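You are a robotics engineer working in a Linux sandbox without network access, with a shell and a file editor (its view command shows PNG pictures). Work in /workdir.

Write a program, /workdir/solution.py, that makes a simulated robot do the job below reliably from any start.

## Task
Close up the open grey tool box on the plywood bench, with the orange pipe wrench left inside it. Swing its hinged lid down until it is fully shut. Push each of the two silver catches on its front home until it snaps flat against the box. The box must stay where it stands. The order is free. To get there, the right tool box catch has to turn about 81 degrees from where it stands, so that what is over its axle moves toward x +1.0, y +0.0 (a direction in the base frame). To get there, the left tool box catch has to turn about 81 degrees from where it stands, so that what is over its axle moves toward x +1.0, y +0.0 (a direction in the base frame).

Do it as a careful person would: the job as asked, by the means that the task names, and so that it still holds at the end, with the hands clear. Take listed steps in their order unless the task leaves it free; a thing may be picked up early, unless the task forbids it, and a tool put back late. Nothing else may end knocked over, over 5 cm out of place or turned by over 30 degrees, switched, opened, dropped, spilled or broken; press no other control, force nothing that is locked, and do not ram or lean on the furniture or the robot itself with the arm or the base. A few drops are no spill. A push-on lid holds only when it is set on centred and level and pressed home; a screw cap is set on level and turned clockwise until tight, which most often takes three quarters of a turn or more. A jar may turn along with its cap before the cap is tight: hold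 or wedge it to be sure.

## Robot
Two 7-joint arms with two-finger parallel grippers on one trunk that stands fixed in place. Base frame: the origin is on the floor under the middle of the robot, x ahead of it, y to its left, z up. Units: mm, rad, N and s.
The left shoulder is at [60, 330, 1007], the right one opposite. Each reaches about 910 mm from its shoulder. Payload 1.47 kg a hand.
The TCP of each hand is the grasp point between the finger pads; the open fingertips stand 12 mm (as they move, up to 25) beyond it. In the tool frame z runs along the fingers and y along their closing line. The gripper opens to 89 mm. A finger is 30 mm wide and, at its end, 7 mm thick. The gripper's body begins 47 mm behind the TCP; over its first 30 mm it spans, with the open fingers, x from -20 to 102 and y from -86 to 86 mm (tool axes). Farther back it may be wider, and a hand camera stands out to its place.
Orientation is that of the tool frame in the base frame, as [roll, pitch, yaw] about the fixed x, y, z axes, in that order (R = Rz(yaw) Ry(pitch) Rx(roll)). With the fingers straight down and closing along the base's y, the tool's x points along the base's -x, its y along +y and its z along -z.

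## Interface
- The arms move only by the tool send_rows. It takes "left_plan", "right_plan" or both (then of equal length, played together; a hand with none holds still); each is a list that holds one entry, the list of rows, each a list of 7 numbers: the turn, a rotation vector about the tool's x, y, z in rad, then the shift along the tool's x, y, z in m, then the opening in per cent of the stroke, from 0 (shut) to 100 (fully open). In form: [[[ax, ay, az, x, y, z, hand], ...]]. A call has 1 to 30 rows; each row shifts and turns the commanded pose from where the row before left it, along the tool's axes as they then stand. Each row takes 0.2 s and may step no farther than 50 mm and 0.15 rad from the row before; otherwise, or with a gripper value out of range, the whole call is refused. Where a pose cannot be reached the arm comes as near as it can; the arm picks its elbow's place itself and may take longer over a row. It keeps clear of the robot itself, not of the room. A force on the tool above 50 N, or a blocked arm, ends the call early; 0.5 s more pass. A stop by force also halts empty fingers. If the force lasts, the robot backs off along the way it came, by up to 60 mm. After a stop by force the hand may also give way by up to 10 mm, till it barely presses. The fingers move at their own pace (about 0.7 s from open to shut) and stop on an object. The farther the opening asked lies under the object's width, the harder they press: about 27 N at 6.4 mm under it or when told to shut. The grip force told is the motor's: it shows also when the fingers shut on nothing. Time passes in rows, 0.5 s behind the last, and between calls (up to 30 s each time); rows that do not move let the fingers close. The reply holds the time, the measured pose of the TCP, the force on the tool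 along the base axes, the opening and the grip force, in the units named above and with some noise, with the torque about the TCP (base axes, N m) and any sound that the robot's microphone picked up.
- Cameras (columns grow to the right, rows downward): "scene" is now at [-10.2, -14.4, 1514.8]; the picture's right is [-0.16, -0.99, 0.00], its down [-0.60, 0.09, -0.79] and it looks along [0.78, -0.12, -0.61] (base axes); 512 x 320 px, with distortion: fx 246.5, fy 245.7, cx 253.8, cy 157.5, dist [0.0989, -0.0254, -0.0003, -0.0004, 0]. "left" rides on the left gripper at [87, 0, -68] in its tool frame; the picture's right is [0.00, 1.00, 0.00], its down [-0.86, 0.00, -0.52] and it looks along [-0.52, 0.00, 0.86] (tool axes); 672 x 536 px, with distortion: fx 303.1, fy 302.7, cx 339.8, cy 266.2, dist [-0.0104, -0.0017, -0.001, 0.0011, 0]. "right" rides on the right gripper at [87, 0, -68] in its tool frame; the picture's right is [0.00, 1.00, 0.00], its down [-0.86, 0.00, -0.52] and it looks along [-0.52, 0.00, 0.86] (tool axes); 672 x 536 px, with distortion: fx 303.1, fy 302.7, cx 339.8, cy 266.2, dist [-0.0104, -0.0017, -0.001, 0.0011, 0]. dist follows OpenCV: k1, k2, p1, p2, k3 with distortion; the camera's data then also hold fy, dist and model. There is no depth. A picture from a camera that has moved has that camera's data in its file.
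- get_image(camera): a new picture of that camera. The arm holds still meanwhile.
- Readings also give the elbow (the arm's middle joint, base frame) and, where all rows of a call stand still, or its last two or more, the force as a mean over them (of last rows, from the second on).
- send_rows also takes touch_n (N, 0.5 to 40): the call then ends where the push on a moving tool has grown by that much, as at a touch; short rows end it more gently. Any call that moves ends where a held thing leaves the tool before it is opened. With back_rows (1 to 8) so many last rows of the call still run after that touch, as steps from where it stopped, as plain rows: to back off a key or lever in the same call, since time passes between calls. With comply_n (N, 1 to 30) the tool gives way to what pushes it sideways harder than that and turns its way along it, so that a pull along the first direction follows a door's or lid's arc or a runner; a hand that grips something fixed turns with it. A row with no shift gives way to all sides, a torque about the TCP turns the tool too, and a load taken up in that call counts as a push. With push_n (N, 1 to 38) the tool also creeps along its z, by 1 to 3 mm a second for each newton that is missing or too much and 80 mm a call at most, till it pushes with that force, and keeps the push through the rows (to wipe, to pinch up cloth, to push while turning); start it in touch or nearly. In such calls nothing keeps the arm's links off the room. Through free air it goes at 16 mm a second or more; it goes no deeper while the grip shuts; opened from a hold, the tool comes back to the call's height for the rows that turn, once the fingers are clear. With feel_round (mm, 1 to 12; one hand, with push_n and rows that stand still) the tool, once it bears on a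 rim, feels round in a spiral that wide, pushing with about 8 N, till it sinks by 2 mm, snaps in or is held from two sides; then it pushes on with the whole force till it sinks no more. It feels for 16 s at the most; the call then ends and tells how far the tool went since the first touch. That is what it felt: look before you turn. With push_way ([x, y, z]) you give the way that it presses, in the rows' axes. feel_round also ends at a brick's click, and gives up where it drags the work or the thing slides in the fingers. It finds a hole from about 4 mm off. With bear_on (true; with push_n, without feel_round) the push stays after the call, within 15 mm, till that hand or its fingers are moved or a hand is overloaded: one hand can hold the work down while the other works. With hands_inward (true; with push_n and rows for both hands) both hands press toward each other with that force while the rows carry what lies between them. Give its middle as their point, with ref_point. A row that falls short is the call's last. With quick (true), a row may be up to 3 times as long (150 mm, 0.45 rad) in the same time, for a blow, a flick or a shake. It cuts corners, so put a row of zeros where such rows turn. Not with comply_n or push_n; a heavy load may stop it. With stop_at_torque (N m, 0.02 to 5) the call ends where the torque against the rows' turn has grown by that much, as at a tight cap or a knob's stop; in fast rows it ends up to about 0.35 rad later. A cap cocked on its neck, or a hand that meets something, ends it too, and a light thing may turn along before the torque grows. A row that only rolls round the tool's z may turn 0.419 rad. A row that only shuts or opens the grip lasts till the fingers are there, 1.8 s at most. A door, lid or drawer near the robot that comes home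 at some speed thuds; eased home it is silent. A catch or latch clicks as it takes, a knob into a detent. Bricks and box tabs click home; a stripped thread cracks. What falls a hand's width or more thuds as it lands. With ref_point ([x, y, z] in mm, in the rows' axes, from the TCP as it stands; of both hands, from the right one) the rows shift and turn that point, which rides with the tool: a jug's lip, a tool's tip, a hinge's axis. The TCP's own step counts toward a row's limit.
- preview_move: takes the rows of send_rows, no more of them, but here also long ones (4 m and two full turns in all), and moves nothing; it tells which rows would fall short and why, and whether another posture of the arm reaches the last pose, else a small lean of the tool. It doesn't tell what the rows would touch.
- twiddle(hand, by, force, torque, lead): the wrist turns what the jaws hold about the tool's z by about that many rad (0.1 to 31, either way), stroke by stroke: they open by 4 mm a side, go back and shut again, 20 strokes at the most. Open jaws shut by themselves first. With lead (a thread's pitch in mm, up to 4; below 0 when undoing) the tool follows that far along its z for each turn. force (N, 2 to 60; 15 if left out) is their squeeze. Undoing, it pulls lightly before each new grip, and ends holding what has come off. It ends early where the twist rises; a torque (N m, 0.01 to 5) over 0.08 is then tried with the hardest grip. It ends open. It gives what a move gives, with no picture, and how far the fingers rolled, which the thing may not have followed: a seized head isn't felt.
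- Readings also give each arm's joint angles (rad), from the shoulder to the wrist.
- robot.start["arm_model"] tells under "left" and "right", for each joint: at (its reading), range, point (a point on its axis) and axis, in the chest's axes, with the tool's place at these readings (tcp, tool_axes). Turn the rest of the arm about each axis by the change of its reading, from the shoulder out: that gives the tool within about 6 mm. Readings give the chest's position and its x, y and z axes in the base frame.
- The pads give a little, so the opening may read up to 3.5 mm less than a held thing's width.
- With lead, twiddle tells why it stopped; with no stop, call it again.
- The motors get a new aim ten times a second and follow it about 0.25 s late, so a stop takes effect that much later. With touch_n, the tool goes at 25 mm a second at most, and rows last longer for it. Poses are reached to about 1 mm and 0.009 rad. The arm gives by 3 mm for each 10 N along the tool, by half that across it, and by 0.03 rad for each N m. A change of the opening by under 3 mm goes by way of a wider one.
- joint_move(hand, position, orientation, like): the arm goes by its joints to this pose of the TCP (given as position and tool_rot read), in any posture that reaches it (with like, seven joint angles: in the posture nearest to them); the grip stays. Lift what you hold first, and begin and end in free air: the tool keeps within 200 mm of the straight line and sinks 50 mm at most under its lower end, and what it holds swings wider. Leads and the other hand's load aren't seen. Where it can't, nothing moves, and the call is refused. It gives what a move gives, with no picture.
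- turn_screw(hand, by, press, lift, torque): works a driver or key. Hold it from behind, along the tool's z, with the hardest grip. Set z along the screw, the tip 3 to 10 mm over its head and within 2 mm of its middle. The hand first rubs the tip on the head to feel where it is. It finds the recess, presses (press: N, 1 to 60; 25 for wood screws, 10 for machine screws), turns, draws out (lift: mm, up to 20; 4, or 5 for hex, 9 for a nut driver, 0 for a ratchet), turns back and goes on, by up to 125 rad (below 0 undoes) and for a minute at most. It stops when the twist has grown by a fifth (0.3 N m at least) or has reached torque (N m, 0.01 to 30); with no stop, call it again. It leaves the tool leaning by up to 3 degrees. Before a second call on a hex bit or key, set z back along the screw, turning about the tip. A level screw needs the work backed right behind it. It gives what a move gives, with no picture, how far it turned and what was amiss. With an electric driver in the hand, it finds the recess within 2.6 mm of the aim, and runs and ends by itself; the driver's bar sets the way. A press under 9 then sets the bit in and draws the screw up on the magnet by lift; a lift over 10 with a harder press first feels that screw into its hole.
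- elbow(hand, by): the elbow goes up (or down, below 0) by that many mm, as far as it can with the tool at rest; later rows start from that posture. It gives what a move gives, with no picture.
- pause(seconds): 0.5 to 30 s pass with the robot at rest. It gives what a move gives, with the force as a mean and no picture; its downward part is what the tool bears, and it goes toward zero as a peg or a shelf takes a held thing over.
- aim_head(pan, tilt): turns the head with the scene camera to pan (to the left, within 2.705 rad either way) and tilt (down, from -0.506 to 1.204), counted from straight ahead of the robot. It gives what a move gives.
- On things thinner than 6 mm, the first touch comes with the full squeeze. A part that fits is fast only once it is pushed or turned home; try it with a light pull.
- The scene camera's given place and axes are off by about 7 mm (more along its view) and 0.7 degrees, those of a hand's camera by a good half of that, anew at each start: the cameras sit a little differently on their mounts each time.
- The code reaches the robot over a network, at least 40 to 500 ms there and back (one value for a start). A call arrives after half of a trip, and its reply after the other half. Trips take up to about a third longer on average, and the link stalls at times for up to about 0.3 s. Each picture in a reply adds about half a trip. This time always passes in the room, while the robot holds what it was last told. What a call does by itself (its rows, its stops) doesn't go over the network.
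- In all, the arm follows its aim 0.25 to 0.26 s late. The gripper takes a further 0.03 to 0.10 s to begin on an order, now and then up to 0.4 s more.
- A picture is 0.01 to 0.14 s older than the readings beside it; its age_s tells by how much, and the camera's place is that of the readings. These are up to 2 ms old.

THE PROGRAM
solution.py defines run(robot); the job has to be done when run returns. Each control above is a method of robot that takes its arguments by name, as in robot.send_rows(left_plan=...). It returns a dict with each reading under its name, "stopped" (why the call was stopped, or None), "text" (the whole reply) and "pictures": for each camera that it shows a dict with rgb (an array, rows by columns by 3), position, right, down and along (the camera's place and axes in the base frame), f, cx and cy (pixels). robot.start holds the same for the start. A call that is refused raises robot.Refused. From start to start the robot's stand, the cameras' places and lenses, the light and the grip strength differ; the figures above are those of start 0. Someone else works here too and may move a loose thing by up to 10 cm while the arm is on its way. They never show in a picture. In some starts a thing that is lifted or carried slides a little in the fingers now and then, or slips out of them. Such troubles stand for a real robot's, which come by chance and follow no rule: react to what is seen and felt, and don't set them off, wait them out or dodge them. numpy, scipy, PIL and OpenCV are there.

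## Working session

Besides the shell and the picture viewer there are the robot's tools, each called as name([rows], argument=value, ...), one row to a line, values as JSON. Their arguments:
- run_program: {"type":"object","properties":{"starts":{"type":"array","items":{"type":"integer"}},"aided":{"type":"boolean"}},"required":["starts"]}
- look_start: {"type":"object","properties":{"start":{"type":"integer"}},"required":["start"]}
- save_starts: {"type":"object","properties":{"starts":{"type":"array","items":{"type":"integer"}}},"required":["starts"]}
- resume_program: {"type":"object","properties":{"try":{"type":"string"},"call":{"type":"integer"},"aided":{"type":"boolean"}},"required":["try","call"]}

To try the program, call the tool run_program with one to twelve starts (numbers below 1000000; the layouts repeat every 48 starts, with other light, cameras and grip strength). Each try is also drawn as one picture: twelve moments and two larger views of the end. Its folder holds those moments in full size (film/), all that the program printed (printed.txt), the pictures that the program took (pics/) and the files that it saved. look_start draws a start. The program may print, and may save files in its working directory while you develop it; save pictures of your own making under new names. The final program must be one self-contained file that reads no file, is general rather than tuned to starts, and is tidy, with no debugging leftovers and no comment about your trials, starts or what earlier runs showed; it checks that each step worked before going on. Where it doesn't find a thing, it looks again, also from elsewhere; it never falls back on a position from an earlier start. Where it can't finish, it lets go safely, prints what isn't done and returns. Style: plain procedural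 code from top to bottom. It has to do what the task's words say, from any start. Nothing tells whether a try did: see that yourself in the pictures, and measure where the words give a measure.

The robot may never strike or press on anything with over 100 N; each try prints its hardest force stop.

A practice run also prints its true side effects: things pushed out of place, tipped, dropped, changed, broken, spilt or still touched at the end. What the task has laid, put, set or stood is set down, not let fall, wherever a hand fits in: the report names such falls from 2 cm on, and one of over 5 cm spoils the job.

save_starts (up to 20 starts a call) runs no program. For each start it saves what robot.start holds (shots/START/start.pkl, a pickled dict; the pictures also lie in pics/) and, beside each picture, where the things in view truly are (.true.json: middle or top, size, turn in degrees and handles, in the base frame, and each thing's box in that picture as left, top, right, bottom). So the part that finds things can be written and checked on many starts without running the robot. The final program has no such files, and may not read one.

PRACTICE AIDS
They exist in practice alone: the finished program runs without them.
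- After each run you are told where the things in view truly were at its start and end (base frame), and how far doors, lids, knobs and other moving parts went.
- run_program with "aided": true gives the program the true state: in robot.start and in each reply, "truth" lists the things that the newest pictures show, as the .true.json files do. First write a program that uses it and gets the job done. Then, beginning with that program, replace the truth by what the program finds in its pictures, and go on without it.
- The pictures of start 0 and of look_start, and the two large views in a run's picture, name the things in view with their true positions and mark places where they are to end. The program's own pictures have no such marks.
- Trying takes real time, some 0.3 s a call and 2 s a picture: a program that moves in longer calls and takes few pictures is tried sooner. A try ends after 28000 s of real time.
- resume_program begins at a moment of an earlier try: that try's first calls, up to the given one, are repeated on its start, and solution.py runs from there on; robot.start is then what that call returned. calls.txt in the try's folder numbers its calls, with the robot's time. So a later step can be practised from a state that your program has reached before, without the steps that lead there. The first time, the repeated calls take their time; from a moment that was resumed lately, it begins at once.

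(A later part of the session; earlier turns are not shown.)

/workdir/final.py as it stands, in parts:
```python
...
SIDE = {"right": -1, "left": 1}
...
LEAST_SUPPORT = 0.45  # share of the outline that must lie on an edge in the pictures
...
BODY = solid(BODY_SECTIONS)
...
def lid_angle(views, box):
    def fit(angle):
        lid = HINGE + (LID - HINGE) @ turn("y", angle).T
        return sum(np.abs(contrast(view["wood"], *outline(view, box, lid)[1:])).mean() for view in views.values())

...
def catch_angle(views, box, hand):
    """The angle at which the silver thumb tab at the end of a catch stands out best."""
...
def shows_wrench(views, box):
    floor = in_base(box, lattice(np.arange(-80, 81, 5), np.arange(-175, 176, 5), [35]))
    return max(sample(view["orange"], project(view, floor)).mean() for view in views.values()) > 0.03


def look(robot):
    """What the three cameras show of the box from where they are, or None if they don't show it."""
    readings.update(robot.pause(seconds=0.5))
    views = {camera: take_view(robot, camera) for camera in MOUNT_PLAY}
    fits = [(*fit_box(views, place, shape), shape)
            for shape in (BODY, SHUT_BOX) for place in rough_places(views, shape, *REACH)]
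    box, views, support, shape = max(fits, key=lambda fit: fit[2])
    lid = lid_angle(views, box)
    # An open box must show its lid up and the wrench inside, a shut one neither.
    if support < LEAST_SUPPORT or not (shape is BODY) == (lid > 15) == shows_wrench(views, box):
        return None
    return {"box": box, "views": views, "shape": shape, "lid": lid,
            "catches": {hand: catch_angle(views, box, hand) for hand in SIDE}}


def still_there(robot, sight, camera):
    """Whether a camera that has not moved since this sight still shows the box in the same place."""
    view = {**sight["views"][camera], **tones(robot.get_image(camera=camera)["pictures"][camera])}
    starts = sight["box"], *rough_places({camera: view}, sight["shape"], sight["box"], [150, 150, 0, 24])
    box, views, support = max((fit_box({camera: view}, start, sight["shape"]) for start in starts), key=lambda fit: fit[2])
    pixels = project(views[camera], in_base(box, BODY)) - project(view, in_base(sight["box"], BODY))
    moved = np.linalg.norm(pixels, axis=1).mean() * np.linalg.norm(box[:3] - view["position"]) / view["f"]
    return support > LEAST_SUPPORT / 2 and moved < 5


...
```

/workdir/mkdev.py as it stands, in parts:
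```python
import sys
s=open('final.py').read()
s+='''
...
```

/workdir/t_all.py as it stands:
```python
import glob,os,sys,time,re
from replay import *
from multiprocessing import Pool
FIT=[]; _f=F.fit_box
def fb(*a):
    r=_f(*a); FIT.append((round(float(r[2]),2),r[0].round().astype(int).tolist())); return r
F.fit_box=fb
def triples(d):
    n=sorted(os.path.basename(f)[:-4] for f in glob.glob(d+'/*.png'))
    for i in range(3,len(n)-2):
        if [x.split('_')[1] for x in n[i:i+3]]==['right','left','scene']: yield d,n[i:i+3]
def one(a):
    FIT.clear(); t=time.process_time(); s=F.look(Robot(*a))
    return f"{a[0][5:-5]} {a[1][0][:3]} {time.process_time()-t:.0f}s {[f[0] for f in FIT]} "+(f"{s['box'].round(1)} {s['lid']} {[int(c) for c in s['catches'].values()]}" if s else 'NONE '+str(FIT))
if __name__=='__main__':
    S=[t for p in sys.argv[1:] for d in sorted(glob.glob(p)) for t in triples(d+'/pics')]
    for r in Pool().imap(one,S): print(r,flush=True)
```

View /workdir/m.png

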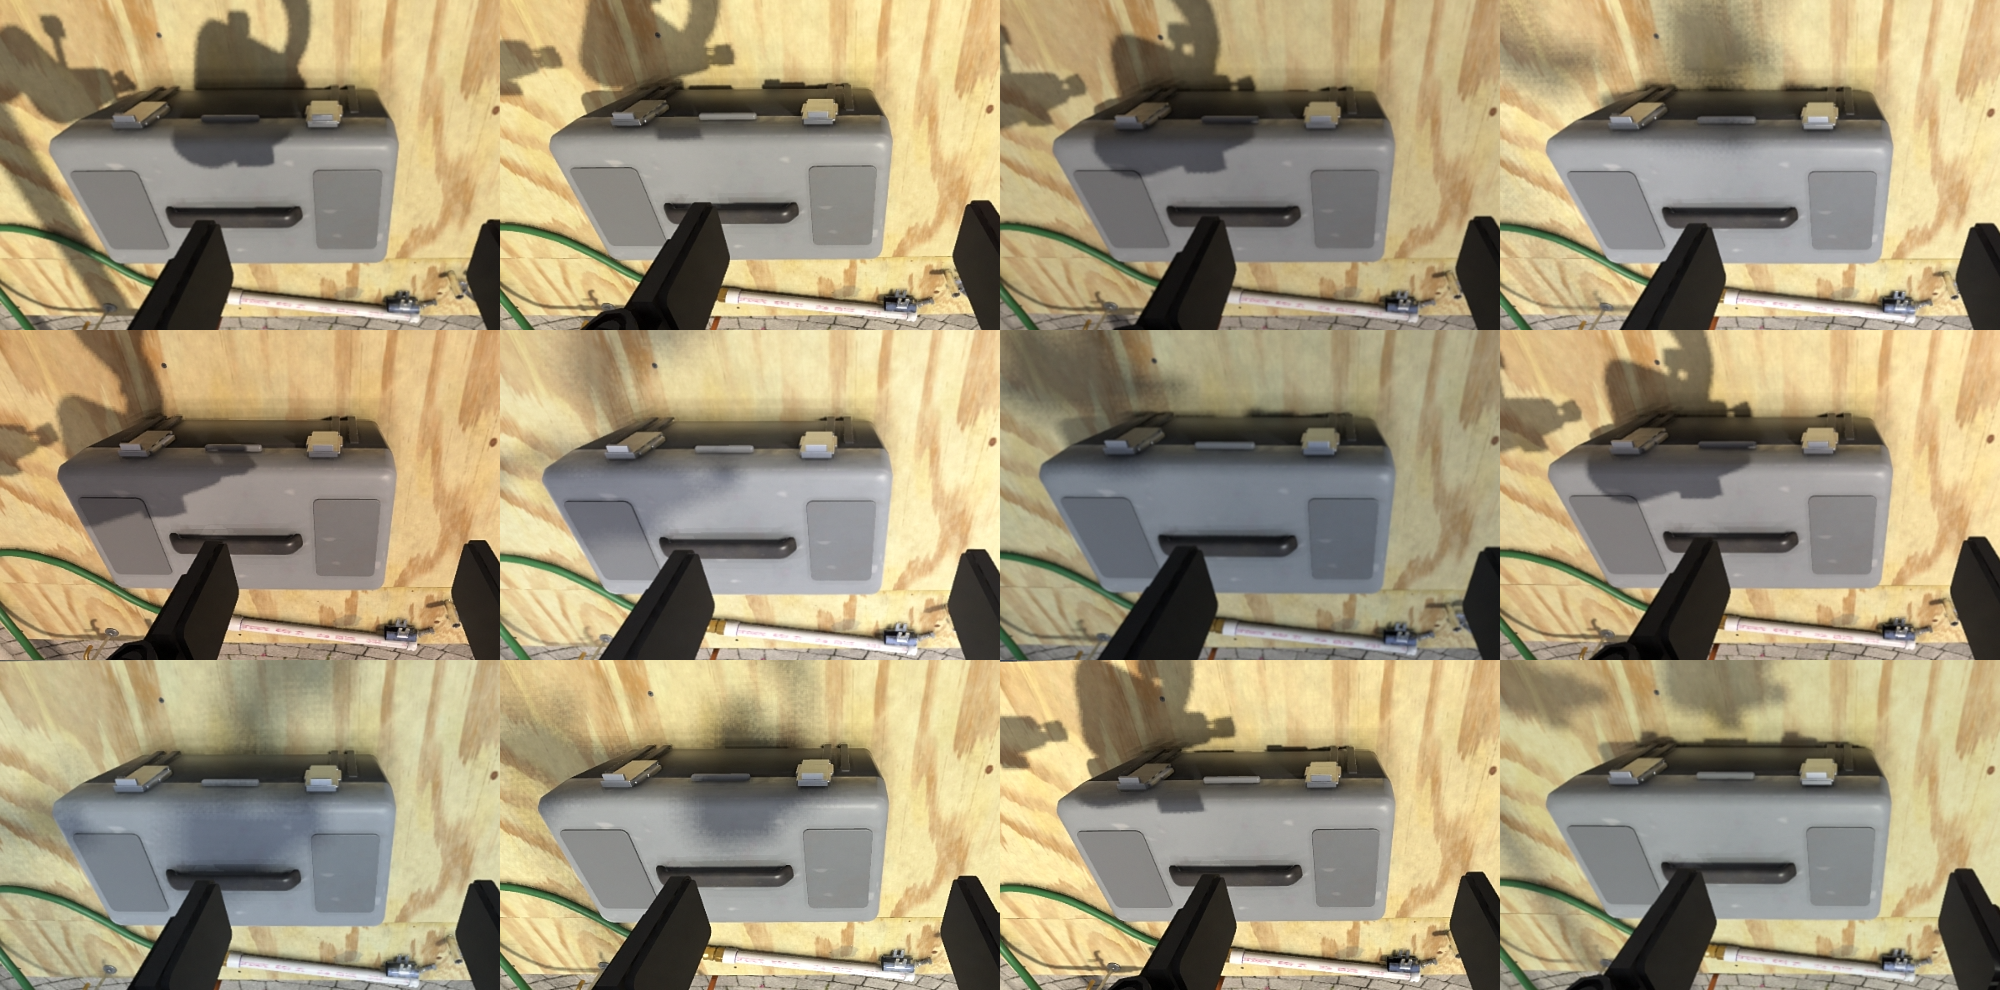

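run_program(starts=[1237,4581,9014,23456,58112,77773,130029,271828,314159,500500,734921,999331])

```text
start 1237: the program ran to its end; ended at 153 s after 49 calls; force stops 0; side effects: none; picture: runs/019_start1237/film.png
truly, at the start (base frame, mm): tool box lid middle [774.0, 10.0, 979.0], turned to 105.0 degrees (shut 0.0, open 105.0); right tool box catch middle [463.0, -102.0, 858.0], turned to 72.7 degrees (shut 0.0, open 110.0); left tool box catch middle [463.0, 122.0, 858.0], turned to 72.7 degrees (shut 0.0, open 110.0)
truly, at the end (base frame, mm): tool box lid middle [597.0, 10.0, 926.0], turned to -0.0 degrees (shut 0.0, open 105.0); right tool box catch middle [489.0, -102.0, 882.0], turned to 0.0 degrees (shut 0.0, open 110.0); left tool box catch middle [489.0, 122.0, 882.0], turned to 0.1 degrees (shut 0.0, open 110.0); tool box middle [600.0, 10.0, 821.0], turned -90.0 degrees
truly, parts that move: tool box lid turns from 0 (shut) to 105 (open) degrees: 105 at the start, -0 to 105 on the way, -0 at the end; right tool box catch turns from 0 (shut) to 110 (open) degrees: 72.7 at the start, 0 to 73.1 on the way, 0 at the end; left tool box catch turns from 0 (shut) to 110 (open) degrees: 72.7 at the start, 0.1 to 73.2 on the way, 0.1 at the end; red supply valve lever turns from 0 (shut) to 90 (open) degrees: 0 at the start, 0 to 0 on the way, 0 at the end; ratchet square drive turns from 0 (shut) to 360 (open) degrees: -0 at the start, -0 to -0 on the way, -0 at the end; blue bleed cock turns from 0 (shut) to 90 (open) degrees: 0 at the start, 0 to 0 on the way, 0 at the end; pipe repair clamp sprung half turns from 0 (shut) to 60 (open) degrees: 16.4 at the start, 16.4 to 16.4 on the way, 16.4 at the end
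Done: the lid is shut on the wrench and both catches lie flat.

start 4581: the program ran to its end; ended at 141 s after 47 calls; force stops 0; side effects: none; picture: runs/019_start4581/film.png
truly, at the start (base frame, mm): tool box lid middle [774.0, 60.0, 979.0], turned to 105.0 degrees (shut 0.0, open 105.0); right tool box catch middle [463.0, -52.0, 858.0], turned to 72.7 degrees (shut 0.0, open 110.0); left tool box catch middle [463.0, 172.0, 858.0], turned to 72.7 degrees (shut 0.0, open 110.0)
truly, at the end (base frame, mm): tool box lid middle [597.0, 60.0, 926.0], turned to -0.0 degrees (shut 0.0, open 105.0); right tool box catch middle [489.0, -52.0, 882.0], turned to 0.0 degrees (shut 0.0, open 110.0); left tool box catch middle [489.0, 172.0, 882.0], turned to 0.1 degrees (shut 0.0, open 110.0); tool box middle [600.0, 60.0, 821.0], turned -90.0 degrees
truly, parts that move: tool box lid turns from 0 (shut) to 105 (open) degrees: 105 at the start, -0 to 105 on the way, -0 at the end; right tool box catch turns from 0 (shut) to 110 (open) degrees: 72.7 at the start, 0 to 73.1 on the way, 0 at the end; left tool box catch turns from 0 (shut) to 110 (open) degrees: 72.7 at the start, 0.1 to 73.2 on the way, 0.1 at the end; red supply valve lever turns from 0 (shut) to 90 (open) degrees: 0 at the start, 0 to 0 on the way, 0 at the end; ratchet square drive turns from 0 (shut) to 360 (open) degrees: -0 at the start, -0 to -0 on the way, -0 at the end; blue bleed cock turns from 0 (shut) to 90 (open) degrees: 0 at the start, 0 to 0 on the way, 0 at the end; pipe repair clamp sprung half turns from 0 (shut) to 60 (open) degrees: 16.4 at the start, 16.4 to 16.4 on the way, 16.4 at the end
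Done: the lid is shut on the wrench and both catches lie flat.

start 9014: the program ran to its end; ended at 144 s after 50 calls; force stops 0; side effects: none; picture: runs/019_start9014/film.png
truly, at the start (base frame, mm): tool box lid middle [724.0, 10.0, 979.0], turned to 105.0 degrees (shut 0.0, open 105.0); right tool box catch middle [413.0, -102.0, 858.0], turned to 72.7 degrees (shut 0.0, open 110.0); left tool box catch middle [413.0, 122.0, 858.0], turned to 72.7 degrees (shut 0.0, open 110.0)
truly, at the end (base frame, mm): tool box lid middle [547.0, 10.0, 926.0], turned to -0.0 degrees (shut 0.0, open 105.0); right tool box catch middle [440.0, -102.0, 882.0], turned to 0.0 degrees (shut 0.0, open 110.0); left tool box catch middle [439.0, 122.0, 882.0], turned to 0.1 degrees (shut 0.0, open 110.0); tool box middle [550.0, 10.0, 821.0], turned -90.0 degrees
truly, parts that move: tool box lid turns from 0 (shut) to 105 (open) degrees: 105 at the start, -0 to 105 on the way, -0 at the end; right tool box catch turns from 0 (shut) to 110 (open) degrees: 72.7 at the start, 0 to 73.1 on the way, 0 at the end; left tool box catch turns from 0 (shut) to 110 (open) degrees: 72.7 at the start, 0.1 to 73.2 on the way, 0.1 at the end; red supply valve lever turns from 0 (shut) to 90 (open) degrees: 0 at the start, 0 to 0 on the way, 0 at the end; ratchet square drive turns from 0 (shut) to 360 (open) degrees: -0 at the start, -0 to -0 on the way, -0 at the end; blue bleed cock turns from 0 (shut) to 90 (open) degrees: 0 at the start, 0 to 0 on the way, 0 at the end; pipe repair clamp sprung half turns from 0 (shut) to 60 (open) degrees: 16.4 at the start, 16.4 to 16.4 on the way, 16.4 at the end
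Done: the lid is shut on the wrench and both catches lie flat.

start 23456: the program ran to its end; ended at 142 s after 49 calls; force stops 0; side effects: none; picture: runs/019_start23456/film.png
truly, at the start (base frame, mm): tool box lid middle [824.0, 10.0, 979.0], turned to 105.0 degrees (shut 0.0, open 105.0); right tool box catch middle [513.0, -102.0, 858.0], turned to 72.7 degrees (shut 0.0, open 110.0); left tool box catch middle [513.0, 122.0, 858.0], turned to 72.7 degrees (shut 0.0, open 110.0)
truly, at the end (base frame, mm): tool box lid middle [647.0, 10.0, 926.0], turned to -0.0 degrees (shut 0.0, open 105.0); right tool box catch middle [539.0, -102.0, 882.0], turned to 0.0 degrees (shut 0.0, open 110.0); left tool box catch middle [539.0, 122.0, 882.0], turned to 0.1 degrees (shut 0.0, open 110.0); tool box middle [650.0, 10.0, 821.0], turned -90.0 degrees
truly, parts that move: tool box lid turns from 0 (shut) to 105 (open) degrees: 105 at the start, -0 to 105 on the way, -0 at the end; right tool box catch turns from 0 (shut) to 110 (open) degrees: 72.7 at the start, 0 to 73.1 on the way, 0 at the end; left tool box catch turns from 0 (shut) to 110 (open) degrees: 72.7 at the start, 0.1 to 73.2 on the way, 0.1 at the end; red supply valve lever turns from 0 (shut) to 90 (open) degrees: 0 at the start, 0 to 0 on the way, 0 at the end; ratchet square drive turns from 0 (shut) to 360 (open) degrees: -0 at the start, -0 to -0 on the way, -0 at the end; blue bleed cock turns from 0 (shut) to 90 (open) degrees: 0 at the start, 0 to 0 on the way, 0 at the end; pipe repair clamp sprung half turns from 0 (shut) to 60 (open) degrees: 16.4 at the start, 16.4 to 16.4 on the way, 16.4 at the end
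Done: the lid is shut on the wrench and both catches lie flat.

start 58112: the program ran to its end; ended at 140 s after 49 calls; force stops 0; side effects: none; picture: runs/019_start58112/film.png
truly, at the start (base frame, mm): tool box lid middle [824.0, 10.0, 979.0], turned to 105.0 degrees (shut 0.0, open 105.0); right tool box catch middle [513.0, -102.0, 858.0], turned to 72.7 degrees (shut 0.0, open 110.0); left tool box catch middle [513.0, 122.0, 858.0], turned to 72.7 degrees (shut 0.0, open 110.0)
truly, at the end (base frame, mm): tool box lid middle [647.0, 10.0, 926.0], turned to -0.0 degrees (shut 0.0, open 105.0); right tool box catch middle [539.0, -102.0, 882.0], turned to 0.0 degrees (shut 0.0, open 110.0); left tool box catch middle [539.0, 122.0, 882.0], turned to 0.1 degrees (shut 0.0, open 110.0); tool box middle [650.0, 10.0, 821.0], turned -90.0 degrees
truly, parts that move: tool box lid turns from 0 (shut) to 105 (open) degrees: 105 at the start, -0 to 105 on the way, -0 at the end; right tool box catch turns from 0 (shut) to 110 (open) degrees: 72.7 at the start, 0 to 73.1 on the way, 0 at the end; left tool box catch turns from 0 (shut) to 110 (open) degrees: 72.7 at the start, 0.1 to 73.2 on the way, 0.1 at the end; red supply valve lever turns from 0 (shut) to 90 (open) degrees: 0 at the start, 0 to 0 on the way, 0 at the end; ratchet square drive turns from 0 (shut) to 360 (open) degrees: -0 at the start, -0 to -0 on the way, -0 at the end; pipe repair clamp sprung half turns from 0 (shut) to 60 (open) degrees: 16.4 at the start, 16.4 to 16.4 on the way, 16.4 at the end; blue bleed cock turns from 0 (shut) to 90 (open) degrees: 0 at the start, 0 to 0 on the way, 0 at the end
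Done: the lid is shut on the wrench and both catches lie flat.

start 77773: the program ran to its end; ended at 154 s after 51 calls; force stops 0; side effects: none; picture: runs/019_start77773/film.png
truly, at the start (base frame, mm): tool box lid middle [774.0, 10.0, 979.0], turned to 105.0 degrees (shut 0.0, open 105.0); right tool box catch middle [463.0, -102.0, 858.0], turned to 72.7 degrees (shut 0.0, open 110.0); left tool box catch middle [463.0, 122.0, 858.0], turned to 72.7 degrees (shut 0.0, open 110.0)
truly, at the end (base frame, mm): tool box lid middle [597.0, 10.0, 926.0], turned to -0.0 degrees (shut 0.0, open 105.0); right tool box catch middle [489.0, -102.0, 882.0], turned to 0.0 degrees (shut 0.0, open 110.0); left tool box catch middle [489.0, 122.0, 882.0], turned to 0.1 degrees (shut 0.0, open 110.0); tool box middle [600.0, 10.0, 821.0], turned -90.0 degrees
truly, parts that move: tool box lid turns from 0 (shut) to 105 (open) degrees: 105 at the start, -0 to 105 on the way, -0 at the end; right tool box catch turns from 0 (shut) to 110 (open) degrees: 72.7 at the start, 0 to 73.1 on the way, 0 at the end; left tool box catch turns from 0 (shut) to 110 (open) degrees: 72.7 at the start, 0.1 to 73.2 on the way, 0.1 at the end; red supply valve lever turns from 0 (shut) to 90 (open) degrees: 0 at the start, 0 to 0 on the way, 0 at the end; ratchet square drive turns from 0 (shut) to 360 (open) degrees: -0 at the start, -0 to -0 on the way, -0 at the end; blue bleed cock turns from 0 (shut) to 90 (open) degrees: 0 at the start, 0 to 0 on the way, 0 at the end; pipe repair clamp sprung half turns from 0 (shut) to 60 (open) degrees: 16.4 at the start, 16.4 to 16.4 on the way, 16.4 at the end
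Done: the lid is shut on the wrench and both catches lie flat.

start 130029: the program ran to its end; ended at 166 s after 57 calls; force stops 0; side effects: none; picture: runs/019_start130029/film.png
truly, at the start (base frame, mm): tool box lid middle [724.0, 10.0, 979.0], turned to 105.0 degrees (shut 0.0, open 105.0); right tool box catch middle [413.0, -102.0, 858.0], turned to 72.7 degrees (shut 0.0, open 110.0); left tool box catch middle [413.0, 122.0, 858.0], turned to 72.7 degrees (shut 0.0, open 110.0)
truly, at the end (base frame, mm): tool box lid middle [547.0, 10.0, 926.0], turned to -0.0 degrees (shut 0.0, open 105.0); right tool box catch middle [439.0, -102.0, 882.0], turned to 0.0 degrees (shut 0.0, open 110.0); left tool box catch middle [439.0, 122.0, 882.0], turned to 0.1 degrees (shut 0.0, open 110.0); tool box middle [550.0, 10.0, 821.0], turned -90.0 degrees
truly, parts that move: tool box lid turns from 0 (shut) to 105 (open) degrees: 105 at the start, -0 to 105 on the way, -0 at the end; right tool box catch turns from 0 (shut) to 110 (open) degrees: 72.7 at the start, 0 to 73.1 on the way, 0 at the end; left tool box catch turns from 0 (shut) to 110 (open) degrees: 72.7 at the start, 0.1 to 73.2 on the way, 0.1 at the end; red supply valve lever turns from 0 (shut) to 90 (open) degrees: 0 at the start, 0 to 0 on the way, 0 at the end; ratchet square drive turns from 0 (shut) to 360 (open) degrees: -0 at the start, -0 to -0 on the way, -0 at the end; blue bleed cock turns from 0 (shut) to 90 (open) degrees: 0 at the start, 0 to 0 on the way, 0 at the end; pipe repair clamp sprung half turns from 0 (shut) to 60 (open) degrees: 16.4 at the start, 16.4 to 16.4 on the way, 16.4 at the end
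Done: the lid is shut on the wrench and both catches lie flat.

start 271828: the program ran to its end; ended at 139 s after 49 calls; force stops 0; side effects: none; picture: runs/019_start271828/film.png
truly, at the start (base frame, mm): tool box lid middle [724.0, 10.0, 979.0], turned to 105.0 degrees (shut 0.0, open 105.0); right tool box catch middle [413.0, -102.0, 858.0], turned to 72.7 degrees (shut 0.0, open 110.0); left tool box catch middle [413.0, 122.0, 858.0], turned to 72.7 degrees (shut 0.0, open 110.0)
truly, at the end (base frame, mm): tool box lid middle [547.0, 10.0, 926.0], turned to -0.0 degrees (shut 0.0, open 105.0); right tool box catch middle [439.0, -102.0, 882.0], turned to 0.0 degrees (shut 0.0, open 110.0); left tool box catch middle [439.0, 122.0, 882.0], turned to 0.1 degrees (shut 0.0, open 110.0); tool box middle [550.0, 10.0, 821.0], turned -90.0 degrees
truly, parts that move: tool box lid turns from 0 (shut) to 105 (open) degrees: 105 at the start, -0 to 105 on the way, -0 at the end; right tool box catch turns from 0 (shut) to 110 (open) degrees: 72.7 at the start, 0 to 73 on the way, 0 at the end; left tool box catch turns from 0 (shut) to 110 (open) degrees: 72.7 at the start, 0.1 to 73.2 on the way, 0.1 at the end; red supply valve lever turns from 0 (shut) to 90 (open) degrees: 0 at the start, 0 to 0 on the way, 0 at the end; ratchet square drive turns from 0 (shut) to 360 (open) degrees: -0 at the start, -0 to -0 on the way, -0 at the end; blue bleed cock turns from 0 (shut) to 90 (open) degrees: 0 at the start, 0 to 0 on the way, 0 at the end; pipe repair clamp sprung half turns from 0 (shut) to 60 (open) degrees: 16.4 at the start, 16.4 to 16.4 on the way, 16.4 at the end
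Done: the lid is shut on the wrench and both catches lie flat.

start 314159: the program ran to its end; ended at 154 s after 50 calls; force stops 0; side effects: none; picture: runs/019_start314159/film.png
truly, at the start (base frame, mm): tool box lid middle [724.0, 10.0, 979.0], turned to 105.0 degrees (shut 0.0, open 105.0); right tool box catch middle [413.0, -102.0, 858.0], turned to 72.7 degrees (shut 0.0, open 110.0); left tool box catch middle [413.0, 122.0, 858.0], turned to 72.7 degrees (shut 0.0, open 110.0)
truly, at the end (base frame, mm): tool box lid middle [547.0, 10.0, 926.0], turned to -0.0 degrees (shut 0.0, open 105.0); right tool box catch middle [439.0, -102.0, 882.0], turned to 0.0 degrees (shut 0.0, open 110.0); left tool box catch middle [439.0, 122.0, 882.0], turned to 0.1 degrees (shut 0.0, open 110.0); tool box middle [550.0, 10.0, 821.0], turned -90.0 degrees
truly, parts that move: tool box lid turns from 0 (shut) to 105 (open) degrees: 105 at the start, -0 to 105 on the way, -0 at the end; right tool box catch turns from 0 (shut) to 110 (open) degrees: 72.7 at the start, 0 to 73.1 on the way, 0 at the end; left tool box catch turns from 0 (shut) to 110 (open) degrees: 72.7 at the start, 0.1 to 73.3 on the way, 0.1 at the end; red supply valve lever turns from 0 (shut) to 90 (open) degrees: 0 at the start, 0 to 0 on the way, 0 at the end; ratchet square drive turns from 0 (shut) to 360 (open) degrees: -0 at the start, -0 to -0 on the way, -0 at the end; blue bleed cock turns from 0 (shut) to 90 (open) degrees: 0 at the start, 0 to 0 on the way, 0 at the end; pipe repair clamp sprung half turns from 0 (shut) to 60 (open) degrees: 16.4 at the start, 16.4 to 16.4 on the way, 16.4 at the end
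Done: the lid is shut on the wrench and both catches lie flat.

start 500500: the program ran to its end; ended at 147 s after 50 calls; force stops 0; side effects: none; picture: runs/019_start500500/film.png
truly, at the start (base frame, mm): tool box lid middle [724.0, 10.0, 979.0], turned to 105.0 degrees (shut 0.0, open 105.0); right tool box catch middle [413.0, -102.0, 858.0], turned to 72.7 degrees (shut 0.0, open 110.0); left tool box catch middle [413.0, 122.0, 858.0], turned to 72.7 degrees (shut 0.0, open 110.0)
truly, at the end (base frame, mm): tool box lid middle [547.0, 10.0, 926.0], turned to -0.0 degrees (shut 0.0, open 105.0); right tool box catch middle [439.0, -102.0, 882.0], turned to 0.0 degrees (shut 0.0, open 110.0); left tool box catch middle [439.0, 122.0, 882.0], turned to 0.1 degrees (shut 0.0, open 110.0); tool box middle [550.0, 10.0, 821.0], turned -90.0 degrees
truly, parts that move: tool box lid turns from 0 (shut) to 105 (open) degrees: 105 at the start, -0 to 105 on the way, -0 at the end; right tool box catch turns from 0 (shut) to 110 (open) degrees: 72.7 at the start, 0 to 73.1 on the way, 0 at the end; left tool box catch turns from 0 (shut) to 110 (open) degrees: 72.7 at the start, 0.1 to 73.2 on the way, 0.1 at the end; red supply valve lever turns from 0 (shut) to 90 (open) degrees: 0 at the start, 0 to 0 on the way, 0 at the end; ratchet square drive turns from 0 (shut) to 360 (open) degrees: -0 at the start, -0 to -0 on the way, -0 at the end; blue bleed cock turns from 0 (shut) to 90 (open) degrees: 0 at the start, 0 to 0 on the way, 0 at the end; pipe repair clamp sprung half turns from 0 (shut) to 60 (open) degrees: 16.4 at the start, 16.4 to 16.4 on the way, 16.4 at the end
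Done: the lid is shut on the wrench and both catches lie flat.

start 734921: the program ran to its end; ended at 135 s after 48 calls; force stops 0; side effects: none; picture: runs/019_start734921/film.png
truly, at the start (base frame, mm): tool box lid middle [724.0, 10.0, 979.0], turned to 105.0 degrees (shut 0.0, open 105.0); right tool box catch middle [413.0, -102.0, 858.0], turned to 72.7 degrees (shut 0.0, open 110.0); left tool box catch middle [413.0, 122.0, 858.0], turned to 72.7 degrees (shut 0.0, open 110.0)
truly, at the end (base frame, mm): tool box lid middle [547.0, 10.0, 926.0], turned to -0.0 degrees (shut 0.0, open 105.0); right tool box catch middle [439.0, -102.0, 882.0], turned to 0.0 degrees (shut 0.0, open 110.0); left tool box catch middle [439.0, 122.0, 882.0], turned to 0.1 degrees (shut 0.0, open 110.0); tool box middle [550.0, 10.0, 821.0], turned -90.0 degrees
truly, parts that move: tool box lid turns from 0 (shut) to 105 (open) degrees: 105 at the start, -0 to 105 on the way, -0 at the end; right tool box catch turns from 0 (shut) to 110 (open) degrees: 72.7 at the start, 0 to 73.1 on the way, 0 at the end; left tool box catch turns from 0 (shut) to 110 (open) degrees: 72.7 at the start, 0.1 to 73.2 on the way, 0.1 at the end; red supply valve lever turns from 0 (shut) to 90 (open) degrees: 0 at the start, 0 to 0 on the way, 0 at the end; ratchet square drive turns from 0 (shut) to 360 (open) degrees: -0 at the start, -0 to -0 on the way, -0 at the end; blue bleed cock turns from 0 (shut) to 90 (open) degrees: 0 at the start, 0 to 0 on the way, 0 at the end; pipe repair clamp sprung half turns from 0 (shut) to 60 (open) degrees: 16.4 at the start, 16.4 to 16.4 on the way, 16.4 at the end
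Done: the lid is shut on the wrench and both catches lie flat.

start 999331: the program ran to its end; ended at 155 s after 51 calls; force stops 0; side effects: none; picture: runs/019_start999331/film.png
truly, at the start (base frame, mm): tool box lid middle [724.0, 10.0, 979.0], turned to 105.0 degrees (shut 0.0, open 105.0); right tool box catch middle [413.0, -102.0, 858.0], turned to 72.7 degrees (shut 0.0, open 110.0); left tool box catch middle [413.0, 122.0, 858.0], turned to 72.7 degrees (shut 0.0, open 110.0)
truly, at the end (base frame, mm): tool box lid middle [547.0, 10.0, 926.0], turned to -0.0 degrees (shut 0.0, open 105.0); right tool box catch middle [440.0, -102.0, 882.0], turned to 0.0 degrees (shut 0.0, open 110.0); left tool box catch middle [439.0, 122.0, 882.0], turned to 0.1 degrees (shut 0.0, open 110.0); tool box middle [550.0, 10.0, 821.0], turned -90.0 degrees
truly, parts that move: tool box lid turns from 0 (shut) to 105 (open) degrees: 105 at the start, -0 to 105 on the way, -0 at the end; right tool box catch turns from 0 (shut) to 110 (open) degrees: 72.7 at the start, 0 to 73.1 on the way, 0 at the end; left tool box catch turns from 0 (shut) to 110 (open) degrees: 72.7 at the start, 0.1 to 73.3 on the way, 0.1 at the end; red supply valve lever turns from 0 (shut) to 90 (open) degrees: 0 at the start, 0 to 0 on the way, 0 at the end; ratchet square drive turns from 0 (shut) to 360 (open) degrees: -0 at the start, -0 to -0 on the way, -0 at the end; blue bleed cock turns from 0 (shut) to 90 (open) degrees: 0 at the start, 0 to 0 on the way, 0 at the end; pipe repair clamp sprung half turns from 0 (shut) to 60 (open) degrees: 16.4 at the start, 16.4 to 16.4 on the way, 16.4 at the end
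Done: the lid is shut on the wrench and both catches lie flat.
```

```bash
cd /workdir; export OMP_NUM_THREADS=1 OPENBLAS_NUM_THREADS=1; cut -c1-60 runs/019_start130029/calls.txt | paste -sd' ' ; python t_all.py runs/019_start130029 | cut -c1-400; python -c "
from PIL import Image
import glob
fs=sorted(glob.glob('runs/019_start130029/pics/*.png'))[3:12]
print(fs)
W=Image.new('RGB',(3*560,3*447))
for i,f in enumerate(fs):
    im=Image.open(f).convert('RGB'); im.thumbnail((560,447)); W.paste(im,((i%3)*560,(i//3)*447))
W.save('m.png')
"
```

```text
1 1.2 s pause 2 1.4 s get_image 3 2.3 s get_image 4 3.2 s get_image 5 16.7 s aim_head 6 18.0 s send_rows 7 19.2 s pause 8 19.4 s get_image 9 20.1 s get_image 10 20.9 s get_image 11 34.6 s aim_head 12 36.0 s send_rows 13 37.2 s pause 14 37.4 s get_image 15 38.2 s get_image 16 38.9 s get_image 17 57.6 s send_rows 18 57.8 s get_image 19 64.4 s send_rows 20 66.8 s send_rows 21 73.6 s send_rows 22 79.6 s send_rows 23 81.3 s send_rows 24 83.5 s send_rows 25 88.4 s send_rows 26 89.6 s pause 27 89.8 s get_image 28 90.6 s get_image 29 91.4 s get_image 30 103.3 s send_rows 31 103.5 s get_image 32 116.0 s send_rows 33 117.1 s send_rows 34 118.2 s send_rows 35 119.3 s send_rows 36 120.4 s send_rows 37 121.6 s send_rows 38 124.1 s send_rows 39 126.8 s send_rows 40 128.0 s pause 41 128.2 s get_image 42 128.8 s get_image 43 129.6 s get_image 44 140.9 s send_rows 45 141.1 s get_image 46 153.2 s send_rows 47 154.3 s send_rows 48 155.4 s send_rows 49 156.5 s send_rows 50 157.6 s send_rows 51 158.8 s send_rows 52 161.3 s send_rows 53 163.2 s send_rows 54 164.5 s pause 55 164.7 s get_image 56 165.4 s get_image 57 166.2 s get_image
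019_start130029 002 8s [0.67, 0.33, 0.14, 0.7, 0.36, 0.7] NONE [(0.67, [551, 11, 759, 0]), (0.33, [708, 12, 810, 0]), (0.14, [605, 129, 637, -33]), (0.7, [553, 13, 710, 0]), (0.36, [741, 13, 765, 0]), (0.7, [553, 13, 710, 0])]
019_start130029 009 8s [0.7, 0.18, 0.36, 0.7, 0.31, 0.37] [5.512e+02 1.080e+01 7.594e+02 1.000e-01] 105.0 [67, 63]
019_start130029 016 8s [0.66, 0.35, 0.11, 0.66, 0.34, 0.32] [5.505e+02 9.800e+00 7.597e+02 1.000e-01] 105.0 [66, 59]
019_start130029 034 8s [0.56, 0.24, 0.35, 0.68, 0.12, 0.15] [5.507e+02 1.050e+01 7.599e+02 1.000e-01] 0.0 [59, 66]
019_start130029 051 8s [0.44, 0.25, 0.16, 0.68, 0.16, 0.15] [5.505e+02 1.050e+01 7.594e+02 1.000e-01] 0.0 [0, 65]
019_start130029 068 8s [0.56, 0.18, 0.22, 0.69, 0.16, 0.11] [5.508e+02 1.060e+01 7.596e+02 1.000e-01] 0.0 [0, 0]
['runs/019_start130029/pics/002_right.png', 'runs/019_start130029/pics/003_left.png', 'runs/019_start130029/pics/004_scene.png', 'runs/019_start130029/pics/009_right.png', 'runs/019_start130029/pics/010_left.png', 'runs/019_start130029/pics/011_scene.png', 'runs/019_start130029/pics/016_right.png', 'runs/019_start130029/pics/017_left.png', 'runs/019_start130029/pics/018_scene.png']
```

View /workdir/m.png

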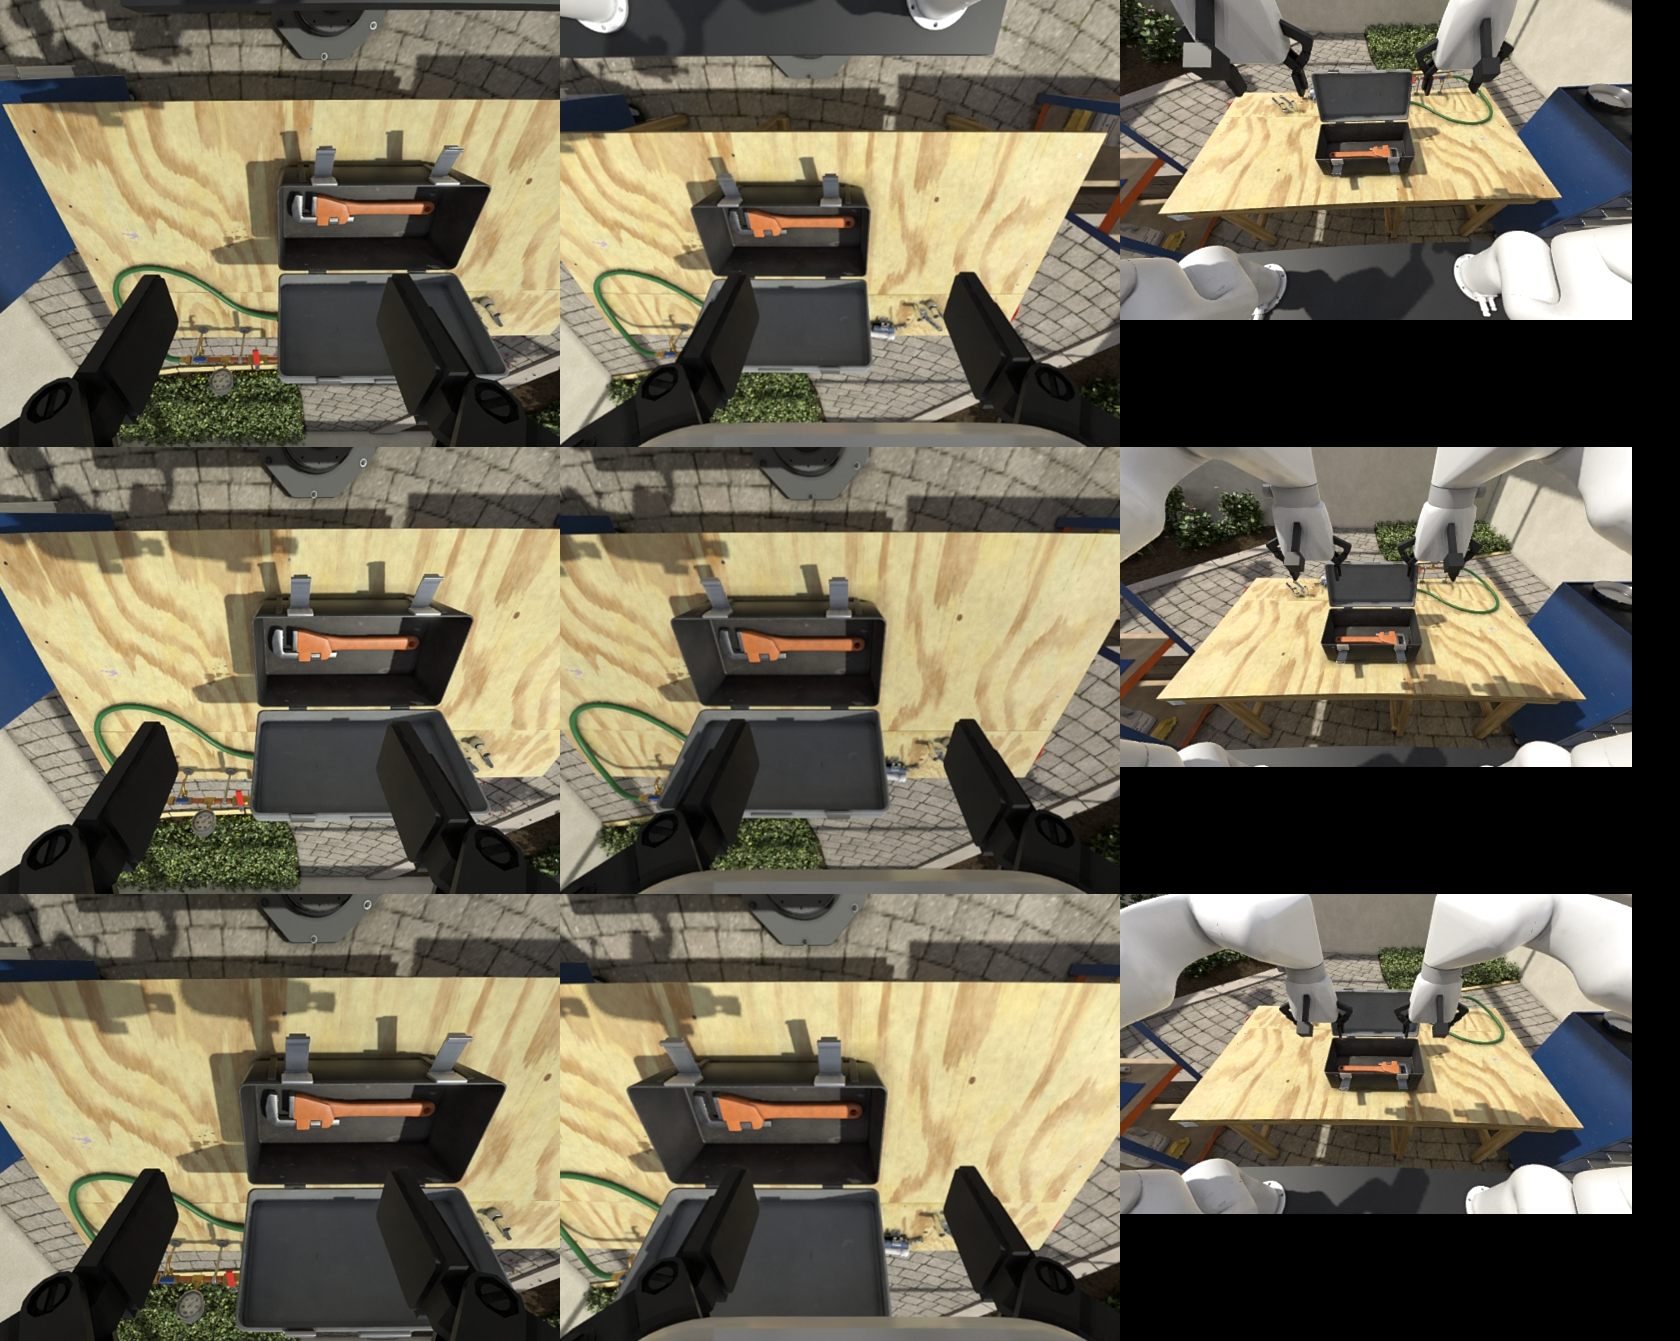

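```bash
cd /workdir; cp final.py final_v2.py; python - <<'E'
s=open('final.py').read()
old=s[s.index('    box, views, support, shape = max(fits'):s.index('def still_there')]
new='''    fits.sort(key=lambda fit: -fit[2])
    for box, views, support, shape in fits:
        if support < max(LEAST_SUPPORT, 0.7 * fits[0][2]):
            break
        lid = lid_angle(views, box)
        # An open box must show its lid up and the wrench inside, a shut one neither.
        if (shape is BODY) == (lid > 15) == shows_wrench(views, box):
            return {"box": box, "views": views, "shape": shape, "lid": lid,
                    "catches": {hand: catch_angle(views, box, hand) for hand in SIDE}}
    return None


'''
s=s.replace(old,new)
open('final.py','w').write(s)
E
export OMP_NUM_THREADS=1 OPENBLAS_NUM_THREADS=1; sed -i 's/^import glob,os,sys,time,re/import glob,os,sys,time,re,numpy as np; np.set_printoptions(suppress=True)/' t_all.py; python t_all.py 'runs/018*' 'runs/019*' > all.txt 2>&1; wc -l all.txt
```

```text
Still running in the background as job /tmp/bash_jobs.1000/d1b4e6e89475 (pid 4122).
```

```bash
cd /workdir; grep -c . all.txt; grep NONE all.txt; python - <<'E'
import re,numpy as np,collections
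rows=collections.defaultdict(list)
for l in open('all.txt'):
    m=re.match(r'(\S+) (\d+) \d+s (\[.*?\]) \[(.*?)\] (\S+) (\[.*\])',l)
    if not m: print('?',l); continue
    sup=eval(m[3]); b=np.array(m[4].split(),float); lid=float(m[5]); c=eval(m[6])
    t=np.array([round(b[0]/50)*50,round((b[1]-10)/50)*50+10,759.5,0])
    right=max(sup[:3]) if lid>15 else max(sup[3:]); wrong=max(sup[3:]) if lid>15 else max(sup[:3])
    rows[m[1]].append((b-t,right,wrong,lid,c))
E=np.array([r[0] for v in rows.values() for r in v[1:]]); print('err max',abs(E).max(0).round(1),'sd',E.std(0).round(2),'mean',E.mean(0).round(2))
A=[r for v in rows.values() for r in v]
print('right support',sorted(r[1] for r in A)[:8]); print('margin',sorted(round(r[1]-r[2],2) for r in A)[:12])
print('lids',collections.Counter(r[3] for r in A)); print('catch',sorted(collections.Counter(x for r in A if r[3]<5 for x in r[4]).items()))
E
```

```text
121
err max [3.  2.  1.7 0.5] sd [0.85 0.53 0.67 0.2 ] mean [0.85 0.48 0.17 0.03]
right support [0.65, 0.65, 0.66, 0.66, 0.66, 0.67, 0.67, 0.67]
margin [-0.03, 0.0, 0.0, 0.05, 0.08, 0.11, 0.11, 0.12, 0.12, 0.13, 0.13, 0.13]
lids Counter({0.0: 72, 105.0: 49})
catch [(0, 69), (1, 3), (58, 7), (59, 7), (60, 5), (61, 3), (63, 1), (64, 3), (65, 2), (66, 6), (67, 16), (68, 8), (69, 10), (70, 3), (72, 1)]
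```

```bash
cd /workdir; cp final.py solution.py; python -m py_compile solution.py && sed -n '/^def look(/,/^def still_there/p' solution.py
```

```text
def look(robot):
    """What the three cameras show of the box from where they are, or None if they don't show it."""
    readings.update(robot.pause(seconds=0.5))
    views = {camera: take_view(robot, camera) for camera in MOUNT_PLAY}
    fits = [(*fit_box(views, place, shape), shape)
            for shape in (BODY, SHUT_BOX) for place in rough_places(views, shape, *REACH)]
    fits.sort(key=lambda fit: -fit[2])
    for box, views, support, shape in fits:
        if support < max(LEAST_SUPPORT, 0.7 * fits[0][2]):
            break
        lid = lid_angle(views, box)
        # An open box must show its lid up and the wrench inside, a shut one neither.
        if (shape is BODY) == (lid > 15) == shows_wrench(views, box):
            return {"box": box, "views": views, "shape": shape, "lid": lid,
                    "catches": {hand: catch_angle(views, box, hand) for hand in SIDE}}
    return None


def still_there(robot, sight, camera):
```

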